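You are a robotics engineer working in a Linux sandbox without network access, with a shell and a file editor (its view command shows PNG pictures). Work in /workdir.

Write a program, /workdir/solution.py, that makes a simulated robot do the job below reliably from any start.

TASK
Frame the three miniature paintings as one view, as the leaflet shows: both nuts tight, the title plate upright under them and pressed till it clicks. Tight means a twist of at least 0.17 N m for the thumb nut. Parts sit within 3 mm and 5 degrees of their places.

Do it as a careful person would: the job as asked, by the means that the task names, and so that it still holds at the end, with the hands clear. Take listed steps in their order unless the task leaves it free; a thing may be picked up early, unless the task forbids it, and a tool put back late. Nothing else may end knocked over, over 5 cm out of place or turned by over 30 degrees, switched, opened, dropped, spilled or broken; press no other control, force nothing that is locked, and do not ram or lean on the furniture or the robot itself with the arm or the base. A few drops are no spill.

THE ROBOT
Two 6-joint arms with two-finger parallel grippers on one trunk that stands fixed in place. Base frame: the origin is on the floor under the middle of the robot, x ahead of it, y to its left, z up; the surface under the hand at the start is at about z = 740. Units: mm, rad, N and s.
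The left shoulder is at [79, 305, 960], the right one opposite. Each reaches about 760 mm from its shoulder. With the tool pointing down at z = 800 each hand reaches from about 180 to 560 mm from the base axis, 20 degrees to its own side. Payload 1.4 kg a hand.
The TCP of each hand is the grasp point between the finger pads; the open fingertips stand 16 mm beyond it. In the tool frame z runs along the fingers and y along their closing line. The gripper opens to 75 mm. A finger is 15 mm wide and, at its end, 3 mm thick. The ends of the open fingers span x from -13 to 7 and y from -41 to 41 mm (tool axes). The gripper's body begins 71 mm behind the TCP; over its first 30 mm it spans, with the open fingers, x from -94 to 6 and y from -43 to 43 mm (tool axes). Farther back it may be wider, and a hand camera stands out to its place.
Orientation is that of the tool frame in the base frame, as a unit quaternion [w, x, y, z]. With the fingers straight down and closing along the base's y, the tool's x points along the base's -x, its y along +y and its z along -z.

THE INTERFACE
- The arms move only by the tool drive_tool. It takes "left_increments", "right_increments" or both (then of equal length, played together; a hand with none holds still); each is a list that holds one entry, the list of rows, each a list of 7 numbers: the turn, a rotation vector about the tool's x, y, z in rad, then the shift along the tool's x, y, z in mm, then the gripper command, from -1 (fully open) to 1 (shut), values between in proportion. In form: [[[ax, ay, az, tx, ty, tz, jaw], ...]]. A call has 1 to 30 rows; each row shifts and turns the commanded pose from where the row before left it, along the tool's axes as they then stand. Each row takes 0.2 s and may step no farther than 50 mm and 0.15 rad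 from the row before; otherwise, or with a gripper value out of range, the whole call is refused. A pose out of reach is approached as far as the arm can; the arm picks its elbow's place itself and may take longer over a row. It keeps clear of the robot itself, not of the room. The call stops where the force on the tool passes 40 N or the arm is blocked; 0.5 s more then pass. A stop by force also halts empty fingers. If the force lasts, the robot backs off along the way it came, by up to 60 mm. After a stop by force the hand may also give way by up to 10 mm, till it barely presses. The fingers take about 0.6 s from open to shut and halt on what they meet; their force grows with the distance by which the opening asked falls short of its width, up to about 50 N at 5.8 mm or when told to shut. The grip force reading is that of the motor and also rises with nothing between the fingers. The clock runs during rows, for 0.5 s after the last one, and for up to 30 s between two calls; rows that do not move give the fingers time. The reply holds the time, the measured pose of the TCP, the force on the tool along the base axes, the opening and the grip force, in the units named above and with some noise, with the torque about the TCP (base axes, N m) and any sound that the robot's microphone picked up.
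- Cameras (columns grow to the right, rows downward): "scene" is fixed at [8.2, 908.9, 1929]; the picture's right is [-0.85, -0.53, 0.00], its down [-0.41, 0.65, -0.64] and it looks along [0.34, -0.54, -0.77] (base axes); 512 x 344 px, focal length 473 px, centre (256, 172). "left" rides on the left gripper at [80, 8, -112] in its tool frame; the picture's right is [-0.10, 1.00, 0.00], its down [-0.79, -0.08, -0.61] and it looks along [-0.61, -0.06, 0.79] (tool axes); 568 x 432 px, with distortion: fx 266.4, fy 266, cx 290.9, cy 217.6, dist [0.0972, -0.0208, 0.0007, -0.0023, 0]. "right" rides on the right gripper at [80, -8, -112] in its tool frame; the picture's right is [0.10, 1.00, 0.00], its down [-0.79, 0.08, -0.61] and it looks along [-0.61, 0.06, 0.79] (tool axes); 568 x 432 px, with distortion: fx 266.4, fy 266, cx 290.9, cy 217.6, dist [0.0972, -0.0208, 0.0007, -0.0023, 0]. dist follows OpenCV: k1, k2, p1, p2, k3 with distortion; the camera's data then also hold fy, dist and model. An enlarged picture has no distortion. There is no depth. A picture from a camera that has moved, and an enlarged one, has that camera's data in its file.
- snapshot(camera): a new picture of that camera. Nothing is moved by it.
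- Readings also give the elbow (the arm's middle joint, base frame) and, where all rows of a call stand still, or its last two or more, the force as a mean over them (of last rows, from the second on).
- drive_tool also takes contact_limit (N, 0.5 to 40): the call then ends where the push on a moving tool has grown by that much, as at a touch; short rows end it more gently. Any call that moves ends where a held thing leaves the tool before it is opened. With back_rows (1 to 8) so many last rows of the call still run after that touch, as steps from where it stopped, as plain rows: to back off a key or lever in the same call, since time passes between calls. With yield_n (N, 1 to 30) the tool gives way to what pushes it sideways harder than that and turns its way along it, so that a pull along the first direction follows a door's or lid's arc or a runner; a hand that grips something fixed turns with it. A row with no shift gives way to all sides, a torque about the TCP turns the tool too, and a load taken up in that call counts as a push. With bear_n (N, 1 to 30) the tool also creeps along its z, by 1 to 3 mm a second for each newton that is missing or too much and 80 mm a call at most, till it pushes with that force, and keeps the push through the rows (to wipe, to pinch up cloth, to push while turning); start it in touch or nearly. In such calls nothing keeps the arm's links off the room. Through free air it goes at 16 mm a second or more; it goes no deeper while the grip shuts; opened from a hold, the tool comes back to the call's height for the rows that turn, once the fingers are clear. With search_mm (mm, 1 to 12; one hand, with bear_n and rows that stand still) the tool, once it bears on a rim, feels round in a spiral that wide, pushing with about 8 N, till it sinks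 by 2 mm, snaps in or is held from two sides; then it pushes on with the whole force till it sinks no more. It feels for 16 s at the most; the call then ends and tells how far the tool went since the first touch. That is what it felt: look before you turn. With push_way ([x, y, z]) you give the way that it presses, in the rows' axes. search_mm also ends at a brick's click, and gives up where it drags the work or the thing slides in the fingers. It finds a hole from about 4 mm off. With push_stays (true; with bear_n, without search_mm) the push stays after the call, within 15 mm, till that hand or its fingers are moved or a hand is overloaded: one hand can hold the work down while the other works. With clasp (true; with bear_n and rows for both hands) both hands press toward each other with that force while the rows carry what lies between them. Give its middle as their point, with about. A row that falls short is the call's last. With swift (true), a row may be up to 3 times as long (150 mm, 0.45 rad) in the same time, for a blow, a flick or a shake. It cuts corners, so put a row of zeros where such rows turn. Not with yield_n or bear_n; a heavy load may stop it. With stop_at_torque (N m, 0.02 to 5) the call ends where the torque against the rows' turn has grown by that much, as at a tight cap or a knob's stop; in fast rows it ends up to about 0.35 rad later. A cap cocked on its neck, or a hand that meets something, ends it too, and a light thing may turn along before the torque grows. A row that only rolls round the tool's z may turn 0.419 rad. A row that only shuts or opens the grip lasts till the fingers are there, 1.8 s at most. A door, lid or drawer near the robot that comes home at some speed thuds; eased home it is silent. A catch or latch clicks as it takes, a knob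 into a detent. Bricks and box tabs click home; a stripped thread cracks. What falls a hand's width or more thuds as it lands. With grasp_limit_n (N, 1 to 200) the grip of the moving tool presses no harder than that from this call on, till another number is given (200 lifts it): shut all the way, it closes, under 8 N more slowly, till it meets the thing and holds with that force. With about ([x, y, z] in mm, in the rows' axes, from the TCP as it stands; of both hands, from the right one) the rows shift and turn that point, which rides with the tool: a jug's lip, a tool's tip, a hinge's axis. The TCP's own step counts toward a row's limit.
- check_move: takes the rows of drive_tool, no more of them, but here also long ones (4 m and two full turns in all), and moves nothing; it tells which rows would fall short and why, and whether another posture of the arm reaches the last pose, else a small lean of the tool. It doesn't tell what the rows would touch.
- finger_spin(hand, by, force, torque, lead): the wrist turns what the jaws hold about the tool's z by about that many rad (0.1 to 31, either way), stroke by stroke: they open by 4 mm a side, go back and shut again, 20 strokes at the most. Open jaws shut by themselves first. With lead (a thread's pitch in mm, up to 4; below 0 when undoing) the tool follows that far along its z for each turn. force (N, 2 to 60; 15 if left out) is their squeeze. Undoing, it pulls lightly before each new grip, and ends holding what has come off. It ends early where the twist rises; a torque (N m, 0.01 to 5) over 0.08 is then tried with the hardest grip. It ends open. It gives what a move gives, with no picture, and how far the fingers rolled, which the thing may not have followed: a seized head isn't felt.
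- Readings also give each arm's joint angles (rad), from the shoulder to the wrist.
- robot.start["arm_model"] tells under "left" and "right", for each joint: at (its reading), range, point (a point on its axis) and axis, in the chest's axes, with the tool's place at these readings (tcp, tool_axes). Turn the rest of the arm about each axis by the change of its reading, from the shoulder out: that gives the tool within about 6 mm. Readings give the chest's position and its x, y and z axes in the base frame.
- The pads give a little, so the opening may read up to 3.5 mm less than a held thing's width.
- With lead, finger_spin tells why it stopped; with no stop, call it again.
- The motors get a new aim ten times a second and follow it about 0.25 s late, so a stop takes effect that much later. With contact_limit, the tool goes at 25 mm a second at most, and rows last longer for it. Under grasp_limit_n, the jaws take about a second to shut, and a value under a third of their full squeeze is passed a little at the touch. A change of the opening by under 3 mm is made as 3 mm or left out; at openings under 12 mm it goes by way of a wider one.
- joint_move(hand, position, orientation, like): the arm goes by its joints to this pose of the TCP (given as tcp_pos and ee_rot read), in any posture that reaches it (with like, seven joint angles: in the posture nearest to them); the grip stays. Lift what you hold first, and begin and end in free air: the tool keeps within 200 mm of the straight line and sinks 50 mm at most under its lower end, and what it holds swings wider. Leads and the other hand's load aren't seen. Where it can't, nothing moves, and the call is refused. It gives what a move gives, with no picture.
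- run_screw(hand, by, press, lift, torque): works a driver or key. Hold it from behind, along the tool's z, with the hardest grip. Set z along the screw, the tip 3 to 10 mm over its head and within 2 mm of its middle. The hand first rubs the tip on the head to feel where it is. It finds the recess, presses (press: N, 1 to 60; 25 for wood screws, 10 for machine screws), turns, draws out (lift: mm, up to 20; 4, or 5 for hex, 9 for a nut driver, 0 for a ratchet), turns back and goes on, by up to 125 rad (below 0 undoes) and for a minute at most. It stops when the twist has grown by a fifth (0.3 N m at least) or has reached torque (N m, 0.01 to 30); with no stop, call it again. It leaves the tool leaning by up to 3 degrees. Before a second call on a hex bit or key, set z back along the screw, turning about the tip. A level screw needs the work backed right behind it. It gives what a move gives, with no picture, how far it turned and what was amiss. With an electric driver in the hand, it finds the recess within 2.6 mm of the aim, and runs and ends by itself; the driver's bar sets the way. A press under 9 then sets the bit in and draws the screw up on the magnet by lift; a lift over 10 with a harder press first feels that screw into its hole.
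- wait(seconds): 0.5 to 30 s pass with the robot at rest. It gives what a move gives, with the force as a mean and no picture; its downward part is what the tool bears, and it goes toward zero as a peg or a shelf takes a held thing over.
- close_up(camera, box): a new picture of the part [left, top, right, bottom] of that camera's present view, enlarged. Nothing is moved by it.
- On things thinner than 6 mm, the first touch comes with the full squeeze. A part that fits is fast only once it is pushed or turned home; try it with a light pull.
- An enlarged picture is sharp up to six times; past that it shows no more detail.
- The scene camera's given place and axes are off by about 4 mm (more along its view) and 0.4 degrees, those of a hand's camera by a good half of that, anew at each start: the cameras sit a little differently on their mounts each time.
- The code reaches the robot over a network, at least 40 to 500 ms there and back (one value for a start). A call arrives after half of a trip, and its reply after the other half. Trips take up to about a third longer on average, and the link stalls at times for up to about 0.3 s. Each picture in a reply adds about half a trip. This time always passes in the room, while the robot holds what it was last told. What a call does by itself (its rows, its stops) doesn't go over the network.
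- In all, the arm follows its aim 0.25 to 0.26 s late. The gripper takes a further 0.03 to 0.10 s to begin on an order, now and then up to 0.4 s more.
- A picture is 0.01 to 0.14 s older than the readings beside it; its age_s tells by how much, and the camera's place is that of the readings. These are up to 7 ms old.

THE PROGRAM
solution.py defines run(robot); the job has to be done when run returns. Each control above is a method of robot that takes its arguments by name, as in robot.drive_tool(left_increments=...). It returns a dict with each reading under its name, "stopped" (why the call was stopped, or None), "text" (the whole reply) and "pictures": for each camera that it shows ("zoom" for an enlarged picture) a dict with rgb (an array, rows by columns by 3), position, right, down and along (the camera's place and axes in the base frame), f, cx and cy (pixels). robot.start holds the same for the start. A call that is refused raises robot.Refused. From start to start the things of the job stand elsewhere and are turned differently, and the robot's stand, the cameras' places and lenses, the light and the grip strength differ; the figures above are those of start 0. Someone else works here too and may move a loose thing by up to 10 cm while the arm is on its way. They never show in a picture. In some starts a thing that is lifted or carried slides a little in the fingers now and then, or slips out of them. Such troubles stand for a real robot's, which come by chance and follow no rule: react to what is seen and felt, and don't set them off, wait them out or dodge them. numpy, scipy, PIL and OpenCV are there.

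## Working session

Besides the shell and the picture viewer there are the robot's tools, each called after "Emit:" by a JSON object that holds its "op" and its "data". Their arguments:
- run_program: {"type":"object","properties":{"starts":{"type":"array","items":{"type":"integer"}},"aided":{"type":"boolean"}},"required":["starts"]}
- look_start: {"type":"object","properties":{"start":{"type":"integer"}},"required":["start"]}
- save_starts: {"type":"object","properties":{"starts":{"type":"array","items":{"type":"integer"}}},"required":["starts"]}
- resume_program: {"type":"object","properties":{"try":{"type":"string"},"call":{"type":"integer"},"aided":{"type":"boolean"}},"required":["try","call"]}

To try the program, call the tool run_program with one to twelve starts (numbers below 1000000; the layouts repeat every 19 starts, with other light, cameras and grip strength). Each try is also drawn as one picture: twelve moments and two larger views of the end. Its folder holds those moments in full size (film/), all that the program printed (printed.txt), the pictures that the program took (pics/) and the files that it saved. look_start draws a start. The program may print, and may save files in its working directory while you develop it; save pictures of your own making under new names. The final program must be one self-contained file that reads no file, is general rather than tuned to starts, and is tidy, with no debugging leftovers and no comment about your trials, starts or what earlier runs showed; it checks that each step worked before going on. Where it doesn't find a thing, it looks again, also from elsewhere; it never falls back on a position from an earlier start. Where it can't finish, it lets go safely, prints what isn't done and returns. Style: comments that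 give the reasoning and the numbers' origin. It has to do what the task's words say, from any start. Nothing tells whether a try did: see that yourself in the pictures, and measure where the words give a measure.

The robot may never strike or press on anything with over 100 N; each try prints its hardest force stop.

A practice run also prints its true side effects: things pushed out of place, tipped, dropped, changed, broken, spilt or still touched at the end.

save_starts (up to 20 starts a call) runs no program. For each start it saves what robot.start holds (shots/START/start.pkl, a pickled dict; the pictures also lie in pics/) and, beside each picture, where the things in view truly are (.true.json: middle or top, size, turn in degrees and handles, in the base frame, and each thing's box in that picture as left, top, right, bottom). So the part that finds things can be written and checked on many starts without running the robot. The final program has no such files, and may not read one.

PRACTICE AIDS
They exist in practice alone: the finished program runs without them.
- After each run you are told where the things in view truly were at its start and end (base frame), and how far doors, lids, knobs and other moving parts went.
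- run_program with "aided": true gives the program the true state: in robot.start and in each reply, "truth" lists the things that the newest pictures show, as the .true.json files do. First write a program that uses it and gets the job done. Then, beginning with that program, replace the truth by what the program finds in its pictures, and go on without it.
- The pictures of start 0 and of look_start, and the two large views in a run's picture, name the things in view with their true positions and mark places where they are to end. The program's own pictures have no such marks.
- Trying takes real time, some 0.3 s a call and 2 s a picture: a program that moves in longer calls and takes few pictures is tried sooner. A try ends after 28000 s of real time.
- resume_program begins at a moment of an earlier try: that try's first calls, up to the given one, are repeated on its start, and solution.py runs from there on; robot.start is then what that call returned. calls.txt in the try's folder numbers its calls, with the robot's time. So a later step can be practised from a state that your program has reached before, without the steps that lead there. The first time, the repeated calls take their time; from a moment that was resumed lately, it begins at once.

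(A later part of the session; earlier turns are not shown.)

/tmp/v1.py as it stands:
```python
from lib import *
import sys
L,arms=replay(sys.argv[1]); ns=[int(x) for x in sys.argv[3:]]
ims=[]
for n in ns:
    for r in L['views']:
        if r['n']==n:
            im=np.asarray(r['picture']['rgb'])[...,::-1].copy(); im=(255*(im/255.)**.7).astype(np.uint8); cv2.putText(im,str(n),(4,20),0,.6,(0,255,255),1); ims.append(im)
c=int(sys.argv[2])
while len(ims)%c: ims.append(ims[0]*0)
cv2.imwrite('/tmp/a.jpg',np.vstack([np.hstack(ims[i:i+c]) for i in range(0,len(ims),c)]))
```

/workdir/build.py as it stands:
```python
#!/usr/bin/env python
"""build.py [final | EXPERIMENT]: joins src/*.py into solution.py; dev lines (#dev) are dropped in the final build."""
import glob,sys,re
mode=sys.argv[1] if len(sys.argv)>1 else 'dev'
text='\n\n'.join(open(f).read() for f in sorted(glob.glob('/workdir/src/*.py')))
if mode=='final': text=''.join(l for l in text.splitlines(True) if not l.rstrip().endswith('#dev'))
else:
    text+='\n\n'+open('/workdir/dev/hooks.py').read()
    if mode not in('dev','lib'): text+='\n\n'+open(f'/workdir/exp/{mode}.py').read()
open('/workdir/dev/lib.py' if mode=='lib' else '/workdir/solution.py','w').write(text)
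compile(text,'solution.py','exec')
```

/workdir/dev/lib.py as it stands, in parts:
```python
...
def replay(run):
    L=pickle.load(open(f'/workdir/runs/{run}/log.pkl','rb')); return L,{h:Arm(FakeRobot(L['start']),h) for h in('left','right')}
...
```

Emit:
{"op": "resume_program", "data": {"try": "020_start15", "call": 266, "aided": true}}

```text
start 15: the program ran to its end; ended at 500 s after 24 calls; force stops 0; side effects: tr nut0 is still touched; picture: runs/021_start15/film.png
truly, at the start (base frame, mm): miniature painting middle [373.0, 78.0, 748.0], turned -53.0 degrees; miniature painting middle [518.0, -558.0, 748.0], turned -18.0 degrees; miniature painting middle [360.0, 210.0, 748.0], turned 71.0 degrees; marked long frame rail middle [596.0, -537.0, 750.0], turned -90.0 degrees; long frame rail middle [527.0, 268.0, 750.0], turned 90.0 degrees; short frame rail middle [250.0, 11.0, 750.0], turned -136.0 degrees; short frame rail middle [297.0, -461.0, 750.0], turned 146.0 degrees; thumb nut middle [461.0, 32.0, 747.0], turned -99.0 degrees; thumb nut middle [474.0, 211.0, 747.0], turned -16.0 degrees; title plate middle [473.0, -446.0, 755.0], turned -95.0 degrees; plate rest middle [473.0, -446.0, 748.0], turned -95.0 degrees; backing board middle [480.0, -200.0, 767.0], turned -90.0 degrees
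truly, at the end (base frame, mm): miniature painting middle [480.0, -123.0, 763.0], turned -90.0 degrees; miniature painting middle [480.0, -275.0, 763.0], turned -90.0 degrees; marked long frame rail middle [426.0, -199.0, 765.0], turned 90.0 degrees; long frame rail middle [534.0, -199.0, 765.0], turned 90.0 degrees; short frame rail middle [480.0, -60.0, 765.0], turned 0.0 degrees; short frame rail middle [480.0, -339.0, 765.0], turned -180.0 degrees; thumb nut middle [480.0, -340.0, 788.0], turned 18.0 degrees; thumb nut middle [474.0, 211.0, 747.0], turned -16.0 degrees; title plate middle [473.0, -446.0, 755.0], turned -95.0 degrees; plate rest middle [473.0, -446.0, 748.0], turned -95.0 degrees; backing board middle [480.0, -200.0, 767.0], turned -90.0 degrees; leaflet middle [766.0, -255.0, 873.0], turned -98.0 degrees
```

```bash
cd /workdir && grep -v -e route  runs/021_start15/log.txt | tr '\n' '~' | sed 's/~ \[/ [/g' | tr '~' '\n' | cut -c6-260; ./build.py lib; ./py - <<'E'
from lib import *
L,arms=replay('021_start15'); print([(r['n'],round(r['picture']['f'])) for r in L['views']])
E
```

```text
#267 TRUTH {'name': 'miniature painting', 'centre': [480.0, -123.0, 763.0], 'size': [70.0, 50.0, 16.0], 'yaw': -90.0, 'tilt': 0, 'foot_top_z': [755.0, 771.0]}
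#267 TRUTH {'name': 'miniature painting', 'centre': [479.0, -199.0, 763.0], 'size': [70.0, 50.0, 16.0], 'yaw': -90.0, 'tilt': 0, 'foot_top_z': [755.0, 771.0]}
#267 TRUTH {'name': 'miniature painting', 'centre': [479.0, -275.0, 763.0], 'size': [70.0, 50.0, 16.0], 'yaw': -90.0, 'tilt': 0, 'foot_top_z': [755.0, 771.0]}
#267 TRUTH {'name': 'marked long frame rail', 'centre': [425.0, -199.0, 765.0], 'size': [302.0, 22.0, 20.0], 'yaw': 90.0, 'tilt': 0, 'foot_top_z': [755.0, 775.0]}
#267 TRUTH {'name': 'long frame rail', 'centre': [534.0, -200.0, 765.0], 'size': [302.0, 22.0, 20.0], 'yaw': 90.0, 'tilt': 0, 'foot_top_z': [755.0, 775.0]}
#267 TRUTH {'name': 'short frame rail', 'centre': [480.0, -60.0, 765.0], 'size': [130.0, 22.0, 20.0], 'yaw': 0.0, 'tilt': 0, 'foot_top_z': [755.0, 775.0]}
#267 TRUTH {'name': 'short frame rail', 'centre': [480.0, -340.0, 765.0], 'size': [130.0, 22.0, 20.0], 'yaw': 180.0, 'tilt': 0, 'foot_top_z': [755.0, 775.0]}
#267 TRUTH {'name': 'backing board', 'centre': [479.0, -200.0, 767.0], 'size': [302.0, 130.0, 42.0], 'yaw': -90.0, 'tilt': 0, 'foot_top_z': [746.0, 788.0]}
#267 PLAN right nut ('right', True, '1.5', '[-1.4 -2.4 20.1 | 180.0 -10.0 60.0]', '[140.0 0.0 34.0 | 0.0 0.0 -36.0]')
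#269 look right nut 0.50 46 [1.9 0.8 0.2 | -0.3 0.1 3.8]
#270 arrive [-1.29  1.55  3.11] 2.0
#271 arrive [-1.09 -0.41  0.48] 1.2
#273 gripped right nut 22.0 [ 0.25 -1.31 -0.67]
#276 held 0.48 33 14 3 [1.0 1.0 -1.9 | -1.0 0.9 0.2]
#277 board 0.57 265 [0.9 0.9 -0.9 | 0.4 0.7 0.4]
#277 to goal [-3.5 -0.8 25.0 | -1.3 1.4 0.6]
#278 arrive [-0.77  0.56  0.5 ] 0.9
#279 arrive [-0.62 -0.46 -0.8 ] 0.8
#280 held 0.52 39 14 3 [0.9 1.4 0.7 | -3.8 1.7 0.5]
#281 board 0.56 253 [-0.9 0.2 -1.0 | 0.5 0.6 0.2]
#281 to goal [0.4 -0.2 18.5 | -2.4 1.0 -0.1]
#283 down [1.75 1.23 8.43] F [ 0.4  0.1 -0.2] M [0.01, 0.04, 0.02] lagW [-0.15  0.22 -0.01  0.01  0.01  0.06] open 22.0 59.8
#284 pushed [2.27 0.65 7.5 ] F [-0.9 -0.1  1.2] M [-0.05, -0.02, -0.02] lagW [ 2.54  0.61 -0.72  0.05  0.8  -0.23] open 22.0 58.9
#285 TRUTH {'name': 'thumb nut', 'centre': [479.0, -339.0, 789.0], 'size': [24.0, 24.0, 14.0], 'yaw': -141.0, 'tilt': 6, 'foot_top_z': [781.0, 797.0]}
#285 TRUTH {'name': 'thumb nut', 'centre': [474.0, 211.0, 747.0], 'size': [24.0, 24.0, 14.0], 'yaw': -16.0, 'tilt': 0, 'foot_top_z': [740.0, 754.0]}
#285 STATE nut on
#285 [(234, 5), (228, 0), (228, 5), (234, 10), (222, 10), (216, 15), (210, 20), (204, 25), (198, 30), (192, 35), (186, 40), (180, 45), (78, 15), (132, 50), (120, 55), (60, 20), (54, 25), (54, 30), (48, 35), (48, 40)]
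#286 turned [ 2.18 -0.7   6.89] F [-3.7  0.1  1. ] M [0.0, 0.05, 0.04] lagW [10.79  0.64 -0.69 -0.04  2.56 -0.97] open 22.0 58.4
#287 turned [1.46 0.45 5.37] F [-4.6 -0.3  2.3] M [0.11, 0.04, 0.06] lagW [-32.9    1.95  -4.84  -0.46  -7.46   0.51] open 22.2 59.0
#288 turned [0.26 4.14 7.55] F [-9.6  1.6  2.4] M [-0.07, -0.31, -0.05] lagW [ 48.77 -11.95   2.33   2.73  11.23   2.79] open 22.0 59.7
#289 turned [0.54 1.82 5.52] F [ 4.6 -0.6  1.9] M [-0.22, 0.46, 0.14] lagW [ 3.78 -2.11 -1.09  0.6   0.89  0.59] open 22.0 59.1
#290 TRUTH {'name': 'thumb nut', 'centre': [480.0, -340.0, 788.0], 'size': [24.0, 24.0, 14.0], 'yaw': 18.0, 'tilt': 0, 'foot_top_z': [781.0, 795.0]}
#290 TRUTH {'name': 'thumb nut', 'centre': [474.0, 211.0, 747.0], 'size': [24.0, 24.0, 14.0], 'yaw': -16.0, 'tilt': 0, 'foot_top_z': [740.0, 754.0]}
[(0, 266), (0, 266), (267, 1604), (269, 1073), (276, 1003), (277, 266), (280, 1007), (281, 266), (282, 1603), (285, 1603), (290, 1344)]
```

```bash
cd /workdir && ./py /tmp/v1.py 021_start15 3 267 269 280 282 285 290
```

```text
(no output)
```

View /tmp/a.jpg

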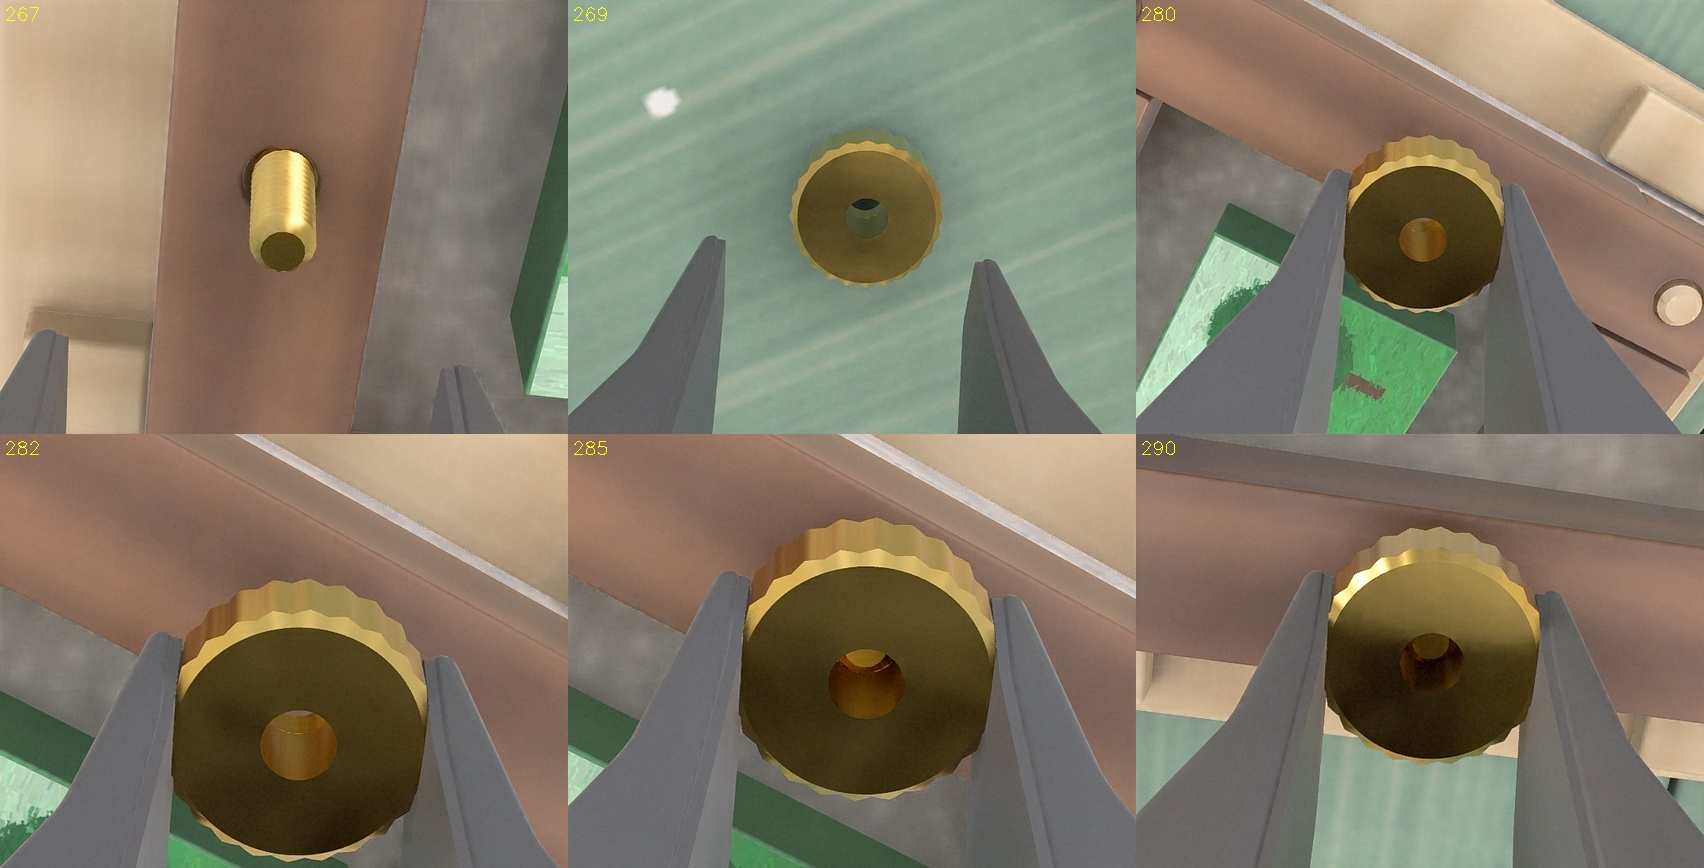

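```bash
cd /workdir && ls && wc -l src/*.py dev/*.py exp/*.py && cat build.py && cat src/a_math.py src/b_kin.py
```

```text
build.py
dev
exp
mont.py
pics
py
runs
shots
solution.py
src
start0
v
    89 src/a_math.py
    68 src/b_kin.py
   285 src/c_vision.py
    70 src/d_shapes.py
   228 src/e_arm.py
    90 src/f_table.py
   126 src/g_things.py
   270 src/h_plan.py
   166 src/i_bench.py
   245 src/j_job.py
    97 dev/base.py
    35 dev/c3.py
    29 dev/data.py
    23 dev/geom.py
    26 dev/geom2.py
    69 dev/hooks.py
  1726 dev/lib.py
    18 dev/util.py
   188 dev/vis.py
    23 exp/dither.py
    29 exp/drag.py
    11 exp/frame.py
    31 exp/nut.py
    18 exp/probe.py
    21 exp/survey.py
  3981 total
#!/usr/bin/env python
"""build.py [final | EXPERIMENT]: joins src/*.py into solution.py; dev lines (#dev) are dropped in the final build."""
import glob,sys,re
mode=sys.argv[1] if len(sys.argv)>1 else 'dev'
text='\n\n'.join(open(f).read() for f in sorted(glob.glob('/workdir/src/*.py')))
if mode=='final': text=''.join(l for l in text.splitlines(True) if not l.rstrip().endswith('#dev'))
else:
    text+='\n\n'+open('/workdir/dev/hooks.py').read()
    if mode not in('dev','lib'): text+='\n\n'+open(f'/workdir/exp/{mode}.py').read()
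open('/workdir/dev/lib.py' if mode=='lib' else '/workdir/solution.py','w').write(text)
compile(text,'solution.py','exec')
import itertools
import re
from collections import namedtuple

import cv2
import numpy as np
from scipy.spatial import ConvexHull
from scipy.spatial.transform import Rotation

# Units are mm, rad, N and s. Poses are 4x4 matrices; most helpers take stacks of them too.

DEG = np.pi / 180
UP = np.array([0.0, 0.0, 1.0])
DOWN = np.diag([-1.0, 1.0, -1.0, 1.0])  # the tool pointing down and closing along y


def shift(x=0.0, y=0.0, z=0.0):
    x, y, z = np.broadcast_arrays(x, y, z)
    T = np.tile(np.eye(4), x.shape + (1, 1))
    T[..., 0, 3], T[..., 1, 3], T[..., 2, 3] = x, y, z
    return T


def turn(axis, angle):
    """Rotation about axis 0 (x), 1 (y) or 2 (z)."""
    angle = np.asarray(angle, float)
    T = np.tile(np.eye(4), angle.shape + (1, 1))
    i, j = (axis + 1) % 3, (axis + 2) % 3
    T[..., i, i] = T[..., j, j] = np.cos(angle)
    T[..., j, i] = np.sin(angle)
    T[..., i, j] = -np.sin(angle)
    return T


def inv(T):
    out = np.array(T, float)
    out[..., :3, :3] = np.swapaxes(T[..., :3, :3], -1, -2)
    out[..., :3, 3] = -np.einsum('...ji,...j->...i', T[..., :3, :3], T[..., :3, 3])
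    return out


def apply(T, points):
    """Points (n, 3) moved by a pose, or by each of a stack of poses; or one point (3,)."""
    points = np.asarray(points, float)
    if points.ndim == 1:
        return T[..., :3, :3] @ points + T[..., :3, 3]
    return points @ np.swapaxes(T[..., :3, :3], -1, -2) + T[..., None, :3, 3]


def twist(d):
    """The pose of six numbers: a shift and a rotation vector."""
    d = np.asarray(d, float)
    T = shift(d[..., 0], d[..., 1], d[..., 2])
    T[..., :3, :3] = Rotation.from_rotvec(d[..., 3:]).as_matrix()
    return T


def untwist(T):
    return np.concatenate([T[..., :3, 3], Rotation.from_matrix(T[..., :3, :3]).as_rotvec()], -1)


def length(v):
    return np.linalg.norm(v, axis=-1)


def unit(v):
    return v / (length(v)[..., None] + 1e-12)


def wrap(angle):
    return (angle + np.pi) % (2 * np.pi) - np.pi


def heading(T):
    return np.arctan2(T[..., 1, 0], T[..., 0, 0])


def tilt(T):
    return np.arccos(np.clip(T[..., 2, 2], -1, 1))


def levelled(T):
    """A pose that is nearly flat on the table, laid quite flat on it."""
    return shift(T[0, 3], T[1, 3]) @ turn(2, heading(T)) if T[2, 3] < 4 and tilt(T) < 0.06 else T


def grid(*axes):
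    """All combinations of the axes' values, as one flat array for each axis."""
    return [a.ravel() for a in np.meshgrid(*axes, indexing='ij')]
# ---------------------------------------------------------------------------------------------
# The arm's geometry. Link lengths and joint ranges are those of robot.start['arm_model'].
# Joints: base turn, shoulder, elbow, wrist pitch, wrist swing, roll.

UPPER_ARM = 264.0
FOREARM, FOREARM_BEND = np.hypot(245.0, 60.0), np.arctan2(60.0, 245.0)
STRETCH = UPPER_ARM + FOREARM
JOINT_AXES = (2, 1, 1, 1, 0, 2)
JOINT_LOW = np.array([-2.5, -1.53, 0.04, -1.53, -1.53, -2.055])
JOINT_HIGH = np.array([2.5, 2.05, 3.05, 1.53, 1.53, 2.055])
LINKS = [np.eye(4), shift(20), shift(z=UPPER_ARM) @ turn(1, -np.pi / 2),
         shift(245, 0, 60) @ turn(1, -np.pi / 2), shift(z=-74), np.eye(4)]
FLANGE = shift(-44, 0, -166.3) @ DOWN
STIFFNESS = np.array([80, 80, 80, 10, 10, 10])  # N m to the rad, from how far the joints trail under load
# Rough link masses (joint, centre, kg) of such an arm; they only give the sag its pattern.
MASSES = [(1, (0, 0, 132), 1.47), (2, (122, 0, 55), 0.98), (3, (0, 0, -55), 0.47),
          (4, (0, 0, -30), 0.4), (5, (-10, 0, -80), 0.8)]


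def joint_frames(q):
    frames, T = [], np.eye(4)
    for j in range(6):
        T = T @ LINKS[j] @ turn(JOINT_AXES[j], q[..., j])
        frames.append(T)
    return frames


def forward(q):
    """The tool's pose from the foot of the arm."""
    return joint_frames(q)[-1] @ FLANGE


def inverse(T):
    """Joint angles for tool poses from the foot of the arm, and the stretch left (mm)."""
    R = T[..., :3, :3]
    wrist = T[..., :3, 3] - 44 * R[..., 0] - 166.3 * R[..., 2]
    base = np.arctan2(wrist[..., 1], wrist[..., 0])
    local = turn(2, -base) @ T
    swing = np.arcsin(np.clip(local[..., 1, 2], -1, 1))
    pitch = np.arctan2(local[..., 0, 2], -local[..., 2, 2])
    roll = heading(turn(0, -swing) @ turn(1, pitch) @ local @ DOWN)
    out = length(wrist[..., :2]) - 20 - 74 * np.sin(pitch)
    up = wrist[..., 2] + 74 * np.cos(pitch)
    far = np.hypot(out, up)
    d = np.clip(far, 20, STRETCH - 1e-6)
    rise = np.arccos((UPPER_ARM ** 2 + d * d - FOREARM ** 2) / (2 * UPPER_ARM * d))
    bend = np.arccos((UPPER_ARM ** 2 + FOREARM ** 2 - d * d) / (2 * UPPER_ARM * FOREARM))
    shoulder = np.pi / 2 - np.arctan2(up, out) - rise
    elbow = np.pi - bend + FOREARM_BEND
    q = np.stack([base, shoulder, elbow, np.pi - pitch - shoulder - elbow, swing, roll], -1)
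    return q, STRETCH - far


def force_torques(q, point, force):
    """The joint torques (N m) with which a point of the tool exerts a force."""
    place = apply(forward(q), point)
    return np.array([np.cross(T[:3, axis], place - T[:3, 3]) @ force for T, axis in zip(joint_frames(q), JOINT_AXES)]) / 1000


def weight_torques(q):
    """The torque (N m) that the arm's own weight puts on each joint."""
    frames, torques = joint_frames(q), np.zeros(q.shape)
    for link, centre, mass in MASSES:
        place = apply(frames[link], centre)
        for j in range(1, link + 1):
            lever, axis = place - frames[j][..., :3, 3], frames[j][..., :3, JOINT_AXES[j]]
            torques[..., j] += 9.81e-3 * mass * (lever[..., 0] * axis[..., 1] - lever[..., 1] * axis[..., 0])
    return torques
```

```bash
cd /workdir && cat src/c_vision.py src/d_shapes.py
```

```text
# ---------------------------------------------------------------------------------------------
# Seeing. A thing is a union of convex solids. Its pose is found by laying the edges that it
# should show over the picture and sliding them onto the colour steps that are there.

# Typical colours in even light. Only the direction of a step between two of them is used, in
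# log-chroma, which a camera's colour cast and exposure leave alone. None: colour not foreseeable.
PAINTS = dict(table=(112, 160, 135), wood=(228, 197, 145), card=(208, 205, 197), rail=(130, 80, 60),
              brass=(160, 130, 35), steel=(170, 175, 185), white=(235, 235, 235), yellow=(245, 210, 60),
              blue=(50, 110, 210), green=(50, 160, 65), sky=None, hole=None, finger=None)
PAINT = {name: i for i, name in enumerate(PAINTS)}
CHROMA = unit(np.array([[1, -1, 0], [0.5, 0.5, -1]])).T


def log_colour(rgb):
    return np.log(np.asarray(rgb, np.float32) + 20)  # the offset keeps the grain of dark pixels small


TINT = np.array([log_colour(c) @ CHROMA if c else (np.nan, np.nan) for c in PAINTS.values()])


class Solid:
    """The convex hull of some points. Each edge is kept with the normals of its two faces."""

    def __init__(self, points, paint):
        points = np.array(points, float)
        hull = ConvexHull(points)
        self.paint = paint
        self.points = points[hull.vertices]
        self.planes = hull.equations[np.unique(hull.equations.round(4) + 0.0, axis=0, return_index=True)[1]]
        self.middle = (points.min(0) + points.max(0)) / 2
        self.radius = length(points - self.middle).max()
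        found = []
        for i, (corners, beside) in enumerate(zip(hull.simplices, hull.neighbors)):
            for k in range(3):
                a, b = hull.equations[i, :3], hull.equations[beside[k], :3]
                if beside[k] > i and a @ b < 0.9999:
                    found.append([points[corners[k - 1]], points[corners[k - 2]], a, b])
        self.edges = np.array(found).reshape(-1, 4, 3)


def box(x, y, size, low, high, paint, bevel=0.0):
    levels = (low, 0), (high - bevel, 0), (high, bevel)
    return Solid([(x + i * (size[0] / 2 - b), y + j * (size[1] / 2 - b), z)
                  for z, b in levels for i in (-1, 1) for j in (-1, 1)], paint)


def peg(x, y, width, low, high, paint, bevel=(0.0, 0.0), sides=16):
    levels = (low, 0), (high - bevel[1], 0), (high, bevel[0])
    grow = 2 / (1 + np.cos(np.pi / sides))  # the polygon's mean radius is then the circle's
    return Solid([(x + grow * (width / 2 - b) * np.cos(a), y + grow * (width / 2 - b) * np.sin(a), z)
                  for z, b in levels for a in np.arange(sides) * 2 * np.pi / sides], paint)


def block(low, high):
    """A box to keep clear of: its pose and half its size."""
    return shift(*np.add(low, high) / 2), np.subtract(high, low) / 2


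class Shape:
    def __init__(self, solids, blocks=None):
        self.solids = solids
        self.blocks = blocks or [block(s.points.min(0), s.points.max(0)) for s in solids if np.ptp(s.points[:, 2]) > 2]
        self.edges = np.concatenate([s.edges for s in solids])
        points = np.concatenate([s.points for s in solids])
        self.low, self.high = points.min(0), points.max(0)
        self.corners = np.array(list(itertools.product(*zip(self.low, self.high))))


def cast(rays, bodies):
    """Distance, paint, normal and body number of what unit rays from the origin hit first.
    Behind all bodies lies the table."""
    n = len(rays)
    distance, paint = np.full(n, 1e6), np.full(n, PAINT['table'])
    normal, body = np.zeros((n, 3)), np.full(n, -1)
    for number, (shape, T) in enumerate(bodies):
        origin, ways = inv(T)[:3, 3], rays @ T[:3, :3]
        for solid in shape.solids:
            to = solid.middle - origin
            i = np.flatnonzero(to @ to - (ways @ to) ** 2 < solid.radius ** 2)
            if not len(i):
                continue
            rate = ways[i] @ solid.planes[:, :3].T + 1e-12
            t = -(solid.planes[:, :3] @ origin + solid.planes[:, 3]) / rate
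            entries = np.where(rate < 0, t, -1e9)
            face, entry = entries.argmax(1), entries.max(1)
            hit = (entry < np.where(rate > 0, t, 1e9).min(1)) & (entry > 0) & (entry < distance[i])
            i = i[hit]
            distance[i], paint[i], body[i] = entry[hit], PAINT[solid.paint], number
            normal[i] = solid.planes[face[hit], :3] @ T[:3, :3].T
    return distance, paint, normal, body


class View:
    """A picture, the pose of its camera, and a mask of what the gripper hides."""

    def __init__(self, picture):
        self.picture = picture
        rgb = np.asarray(picture['rgb'])
        self.height, self.width = rgb.shape[:2]
        self.f = picture['f']
        self.image = cv2.GaussianBlur(rgb.astype(np.float32), (0, 0), 0.7)
        self.free = np.ones(rgb.shape[:2], np.float32)
        u, _, v = np.linalg.svd(np.array([picture[k] for k in ('right', 'down', 'along')], float).T)
        self.table_chroma = None
        self.pose = shift(*picture['position'])
        self.pose[:3, :3] = u @ v

    def pixels(self, points):
        """Where points given in the camera's frame lie in the picture."""
        p, z = self.picture, np.maximum(points[..., 2], 1.0)
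        x, y = points[..., 0] / z, points[..., 1] / z
        if p.get('dist') is not None:
            k1, k2, p1, p2, k3 = p['dist']
            r = np.minimum(x * x + y * y, 2.5)  # the lens model folds back beyond the picture's corners
            g = 1 + r * (k1 + r * (k2 + r * k3))
            x, y = x * g + 2 * p1 * x * y + p2 * (r + 2 * x * x), y * g + p1 * (r + 2 * y * y) + 2 * p2 * x * y
        return np.stack([p['cx'] + p['f'] * x, p['cy'] + p.get('fy', p['f']) * y], -1) - 0.5

    def project(self, points):
        return self.pixels(apply(inv(self.pose), points))

    def sample(self, uv, image=None):
        """Values at a table (rows, columns, 2) of pixel places; 0 outside the picture."""
        uv = np.clip(uv, -9, 9999).astype(np.float32)
        return cv2.remap(self.image if image is None else image, uv[..., 0], uv[..., 1], cv2.INTER_LINEAR)

    def shows(self, uv):
        if not uv.size:
            return np.zeros(uv.shape[:-1], bool)
        return self.sample(np.atleast_3d(uv.T).T if uv.ndim < 3 else uv, self.free).reshape(uv.shape[:-1]) > 0.99

    def hide(self, hulls, margin):
        """Masks convex hulls given in the camera's frame, with a margin in pixels."""
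        mask = np.zeros(self.free.shape, np.uint8)
        for points in hulls:
            points = (points[:, None] + points).reshape(-1, 3) / 2  # midpoints follow the lens's bend
            uv = np.clip(self.pixels(points[points[:, 2] > 15]), -9000, 9000)
            if len(uv):
                cv2.fillConvexPoly(mask, cv2.convexHull(uv.astype(np.int32)), 1)
        self.free[cv2.distanceTransform(1 - mask, cv2.DIST_L2, 3) <= margin] = 0


class Outline:
    """Points, some `gap` pixels apart, on the edges that a shape shows among other bodies."""

    def __init__(self, view, shape, T, others, gap):
        bodies = [(s, inv(view.pose) @ M) for s, M in [(shape, T), *others]]
        M = bodies[0][1]
        a, b = apply(M, shape.edges[:, 0]), apply(M, shape.edges[:, 1])
        n1, n2 = shape.edges[:, 2] @ M[:3, :3].T, shape.edges[:, 3] @ M[:3, :3].T
        seen1, seen2 = (a * n1).sum(1) < 0, (a * n2).sum(1) < 0
        keep = (seen1 ^ seen2) | (seen1 & seen2 & ((n1 * n2).sum(1) < 0.5))  # silhouettes and sharp creases
        a, b = a[keep], b[keep]
        nearest = np.maximum(np.minimum(a[:, 2], b[:, 2]), 90)
        counts = np.clip(np.ceil(2 * length(b - a) * view.f / nearest / gap), 1, 600).astype(int)
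        edge = np.repeat(np.arange(len(a)), counts)
        step = (b - a)[edge] / counts[edge, None]
        X = a[edge] + step * (np.arange(len(edge)) - (np.cumsum(counts) - counts)[edge] + 0.5)[:, None]
        uv, along = view.pixels(X), view.pixels(X + step / 2) - view.pixels(X - step / 2)
        run = np.cumsum(np.minimum(length(along) / gap * np.where(counts[edge] > 2, 1, 1.5), 1))
        keep = (np.diff(np.floor(run), prepend=0) > 0) & (X[:, 2] > 20)
        keep[keep] = view.shows(uv[keep])
        X, uv, along, step = X[keep], uv[keep], unit(along[keep]), step[keep]
        across = np.stack([-along[:, 1], along[:, 0]], 1)

        # Two rays, just either side of each point, tell if it is in sight and what meets there.
        ray, far, spread = unit(X), length(X), 1.2 / view.f
        side = unit(np.cross(ray, step))
        side *= spread * np.sign(((view.pixels(X + side) - uv) * across).sum(1))[:, None]
        (da, db), (pa, pb), (na, nb), (ba, bb) = (
            np.split(v, 2) for v in cast(unit(np.concatenate([ray + side, ray - side])), bodies))
        slack = 6 * spread * far + 0.3
        own = ((ba == 0) & (abs(da - far) < slack)) | ((bb == 0) & (abs(db - far) < slack))
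        marked = (pa != pb) | ((na * nb).sum(1) < 0.6) | (abs(da - db) > 2 * slack + 2)
        horizon = ((pa == PAINT['sky']) | (pb == PAINT['sky'])) & (ba == bb) & ((na * nb).sum(1) > 0.6)  # not straight
        keep = own & marked & ~horizon & (np.minimum(da, db) > far - slack)
        tint = np.nan_to_num(TINT[pa] - TINT[pb])[keep]
        self.view, self.gap = view, gap
        self.points, self.uv, self.across = apply(inv(M), X[keep]), uv[keep], across[keep]
        self.tint = unit(tint) * (length(tint) > 0.12)[:, None]
        self.weight = np.where(pa == pb, 0.4, 1.0)[keep]  # mere shading is the weaker witness
        if keep.any():  # and glare on both sides of an edge is next to none
            sides = view.sample(self.uv[:, None] + self.across[:, None] * np.c_[[-2.5, 2.5]])
            self.weight[(np.median(sides, axis=-1) > 247).all(1)] *= 0.2

    def response(self, a, b, which=slice(None)):
        """How much the step from colours b to colours a (points, tries, 3) is the one foreseen."""
        step = log_colour(a) - log_colour(b)
        light, colour = abs(step.mean(-1)), step @ CHROMA.astype(np.float32)
        tint = self.tint[which, None]
        along = (colour * tint).sum(-1)
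        # A step in brightness alone, as at a shadow's edge, counts little where a colour step is due.
        return np.where(tint.any(-1), np.maximum(along + np.minimum(0.35 * light, 0.03 + abs(along)), 0),
                        0.6 * np.hypot(light, length(colour)))

    def steps(self, reach):
        """Offsets and strengths (0..1) of the five best colour steps across each point."""
        offsets = np.arange(-reach - 1, reach + 2.0)
        line = self.uv[:, None] + offsets[:, None] * self.across[:, None]
        aside = self.across[:, None, ::-1] * [1, -1] * self.gap / 3
        colours = sum(self.view.sample(line + k * aside) for k in (-1, 0, 1)) / 3
        free = self.view.shows(line)
        r = self.response(colours[:, 2:], colours[:, :-2]) * (free[:, 2:] & free[:, :-2])
        before, here, after = r[:, :-2], r[:, 1:-1], r[:, 2:]
        strength = np.where((here >= before) & (here > after), here, 0)
        strength = np.maximum(strength - 0.7 * np.median(r, axis=1, keepdims=True), 0)  # less the grain
        place = offsets[2:-2] + 0.5 * (before - after) / np.minimum(before - 2 * here + after, -1e-9)
        best = np.argsort(-strength, 1)[:, :5]
        place, s = np.take_along_axis(place, best, 1), np.take_along_axis(strength, best, 1)
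        return place, s * s / (s * s + 0.05 ** 2) * np.sqrt(np.minimum(s / 0.3, 1))

    def jacobian(self, T, pivot):
        """Pixels that each point moves across its edge for a twist of the pivot frame."""
        small = np.array([1e-2] * 3 + [1e-4] * 3)
        moved = inv(self.view.pose) @ pivot @ twist(np.vstack([np.zeros(6), np.diag(small)])) @ inv(pivot) @ T
        uv = self.view.pixels(apply(moved, self.points))
        return ((uv[1:] - uv[0]) * self.across).sum(-1).T / small


class Fit:
    """pose; score, the share of the foreseen edges that are there; support, their number;
    info, the information that they give on a twist of the pivot frame."""

    def __init__(self, pose, score=0.0, support=0.0, info=None, outlines=(), hits=None):
        self.pose, self.score, self.support, self.info = pose, score, support, info
        self.outlines, self.hits = outlines, hits


def refine(views, shape, T, spread, others=(), pivot=None, start=None, reaches=(12, 6, 3), gap=6):
    """The pose near T that fits best. spread: how far it may be off along the pivot's six axes."""
    pivot = T if pivot is None else pivot
    prior = np.diag(np.asarray(spread, float) ** -2)
    pose = T if start is None else start
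    for reach in reaches:
        outlines = [o for o in (Outline(v, shape, pose, others, gap) for v in views) if len(o.uv)]
        if not outlines:
            return Fit(pose)
        so_far = untwist(inv(pivot) @ pose @ inv(T) @ pivot)
        frame = pivot @ twist(so_far)
        J = np.concatenate([o.jacobian(pose, frame) for o in outlines])
        weight = np.concatenate([o.weight for o in outlines])
        place, strength = (np.concatenate(v) for v in zip(*[o.steps(reach + 3) for o in outlines]))
        d = np.zeros(6)
        # Each point is drawn to the steps near it; "near" narrows as the fit settles.
        for near in np.geomspace(reach / 2, max(reach / 6, 0.6), 6):
            off = place - (J @ d)[:, None]
            pull = strength * np.exp(-0.5 * (off / near) ** 2)
            total = pull.sum(1)
            weighted = J.T * (weight * total / (total + 0.08) / (2 * near) ** 2)
            info = weighted @ J
            d += np.linalg.solve(info + prior, weighted @ ((pull * off).sum(1) / (total + 1e-9)) - prior @ (so_far + d))
        pose = frame @ twist(d) @ inv(frame) @ pose
    hits = (strength * np.exp(-0.5 * (place - (J @ d)[:, None]) ** 2)).max(1)
    return Fit(pose, weight @ hits / weight.sum(), weight @ hits, info, outlines, hits)


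def search(view, shape, T, offsets, others=(), pivot=None, keep=3, blur=2.0):
    """The few best, and clearly different, of the poses T moved by twists of the pivot."""
    pivot = T if pivot is None else pivot
    outline = Outline(view, shape, T, others, 10)
    if len(outline.uv) < 5:
        return []
    some = np.linspace(0, len(outline.uv) - 1, min(140, len(outline.uv))).astype(int)
    image = cv2.GaussianBlur(view.image, (0, 0), 0.7 * blur)
    poses = pivot @ twist(offsets) @ inv(pivot) @ T
    across, scores, marks = outline.across[some, None] * blur, [], []
    for batch in np.array_split(poses, len(poses) // 2000 + 1):
        uv = view.pixels(apply(inv(view.pose) @ batch, outline.points[some])).swapaxes(0, 1)
        a, b = uv + across, uv - across
        r = outline.response(view.sample(a, image), view.sample(b, image), some) * (view.shows(a) & view.shows(b))
        scores.append(outline.weight[some] @ (r / (r + 0.1)))
        marks.append(uv[::len(uv) // 8 + 1])
    scores, marks, best = np.concatenate(scores), np.concatenate(marks, 1), []
    while len(best) < keep and scores.max() > 0:
        k = scores.argmax()
        best.append(poses[k])
        scores[length(marks - marks[:, k:k + 1]).mean(0) < 3 * blur] = 0
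    return best


def planar(reach, step, angles=(0.0,)):
    """Twists that cover a square of the xy plane, each with the given turns about z."""
    side = np.arange(-reach, reach + 1e-6, step)
    x, y, angle = grid(side, side, angles)
    return np.stack([x, y, 0 * x, 0 * x, 0 * x, angle], -1)
# ---------------------------------------------------------------------------------------------
# The things, as measured in close pictures. Each has its origin in the middle of its underside.

# The board's x runs from the left painting to the right one, its y from the title to the sky.
BOARD_TOP = 14.0
STUD_X, STUD_TOP, DOWEL_Y, DOWEL_TOP = 140.0, 47.3, 54.0, 37.0
BLOCK_X, BLOCK_TOP = 76.0, 22.3


def board_shape():
    solids = [box(0, 0, (341.7, 169.9), 0, 5.7, 'wood', 0.5), box(0, 0, (302, 130), 5.7, BOARD_TOP, 'card')]
    solids += [box(k * BLOCK_X, 0, (49.2, 29.2), BOARD_TOP, BLOCK_TOP, 'wood', 1.5) for k in (-1, 0, 1)]
    for i in (-1, 1):
        solids.append(peg(i * STUD_X, 0, 5.4, BOARD_TOP, STUD_TOP, 'brass', (1, 2)))
        for j in (-1, 1):
            solids += [peg(i * STUD_X, j * DOWEL_Y, 7.6, BOARD_TOP, DOWEL_TOP, 'wood', (1.1, 2.5)),
                       box(i * 159.3, j * 58.2, (15.6, 46), 5.7, 12.3, 'wood', 0.5),
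                       box(i * 136.3, j * 73.3, (30, 15.6), 5.7, 12.3, 'wood', 0.5),
                       peg(i * 159, j * 73, 6, 12.3, 12.8, 'steel')]
    return Shape(solids, [block((-171, -85, 0), (171, 85, BOARD_TOP))] +
                 [block(s.points.min(0), s.points.max(0)) for s in solids if s.points[:, 2].max() > BOARD_TOP])


BOARD = board_shape()

RAIL_WIDTH, RAIL_HEIGHT, LAP = 22.0, 20.0, 10.0


def hole(x, width, z):
    return peg(x, 0, width, z - 0.5, z + 0.05, 'hole')


def long_rail(marked):
    solids = [box(0, 0, (302, RAIL_WIDTH), 0, LAP, 'rail'), box(0, 0, (258, RAIL_WIDTH), LAP, RAIL_HEIGHT, 'rail')]
    solids += [hole(i * STUD_X, 9, LAP) for i in (-1, 1)]
    if marked:
        solids += [box(0, 0, (24, 15), 19.5, RAIL_HEIGHT + 0.1, 'white')] + [hole(x, 5, RAIL_HEIGHT) for x in (-17, 17)]
    return Shape(solids)


PLAIN_RAIL, MARKED_RAIL = long_rail(False), long_rail(True)
SHORT_RAIL = Shape([box(0, 0, (130, RAIL_WIDTH), LAP, RAIL_HEIGHT, 'rail'), box(0, 0, (86, RAIL_WIDTH), 0, LAP, 'rail'),
                    hole(0, 6.8, RAIL_HEIGHT)] + [hole(j * DOWEL_Y, 9, RAIL_HEIGHT) for j in (-1, 1)])
# The green painting's sky has the table's hue, so only brightness marks its edges.
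PAINTINGS = {paint: Shape([box(0, 0, (70, 50), 0, 16, paint)] + [box(0, 18, (70, 14), 15.9, 16.05, 'sky')] * (paint == 'green'))
             for paint in ('yellow', 'blue', 'green')}
NUT = Shape([peg(0, 0, 24, 5.5, 14, 'brass', (0.8, 0.8), 24), peg(0, 0, 12, 0, 5.5, 'brass'), hole(0, 5.5, 14)])
PLATE = Shape([box(0, 0, (48, 15), 6, 10, 'brass')] + [peg(x, 0, 4, 0, 6, 'brass') for x in (-17, 17)])
REST = Shape([box(0, 0, (70, 40), 0, 3, 'wood'), box(0, 0, (50, 12), 3, 16, 'wood')])
ON_REST = shift(z=10)  # the plate, with its pins sunk in the rest
REST_AND_PLATE = Shape(REST.solids + [box(0, 0, (48, 15), 16, 20, 'brass')])
# The leaflet stands like a tent; its origin is in the middle of its front foot.
LEAFLET = Shape([Solid([(i * 211.5, y, z) for i in (-1, 1) for y, z in ((0, 0), (0, 2), (149, 262), (200, 0))], 'card')],
                [(turn(0, -30 * DEG) @ shift(0, 85, 151), np.array([215, 88, 154]))])
# The shelf that carries the arms, in the base frame, with the 30 mm around it that the robot keeps free.
SHELF = Shape([box(-45, 0, (420, 900), 822, 925, 'steel')] + [box(59, y, (130, 130), 905, 1010, 'steel') for y in (-305, 305)])

# A finger's sections from its tip back, in the tool's frame: z, x from, x to, y from, y to
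# (y from the pad's face outward).
FINGER = [(16, -4.7, 7.2, 0, 2.85), (-6, -29.9, 7, 1.75, 6.9), (-45, -66.1, 7, 4.6, 33.2), (-64, -92, 7, 4.6, 33.2)]


def finger_hulls(opening):
    """Three hulls for each finger, the two tips first."""
    return [np.array([(x, side * (opening / 2 + y), z) for z, back, front, inner, outer in FINGER[k:k + 2]
                      for x in (back, front) for y in (inner, outer)])
            for k in range(len(FINGER) - 1) for side in (-1, 1)]


GRIPPER_BODY = np.array(list(itertools.product((-94, 7), (-66, 66), (-59, -112))), float)
```

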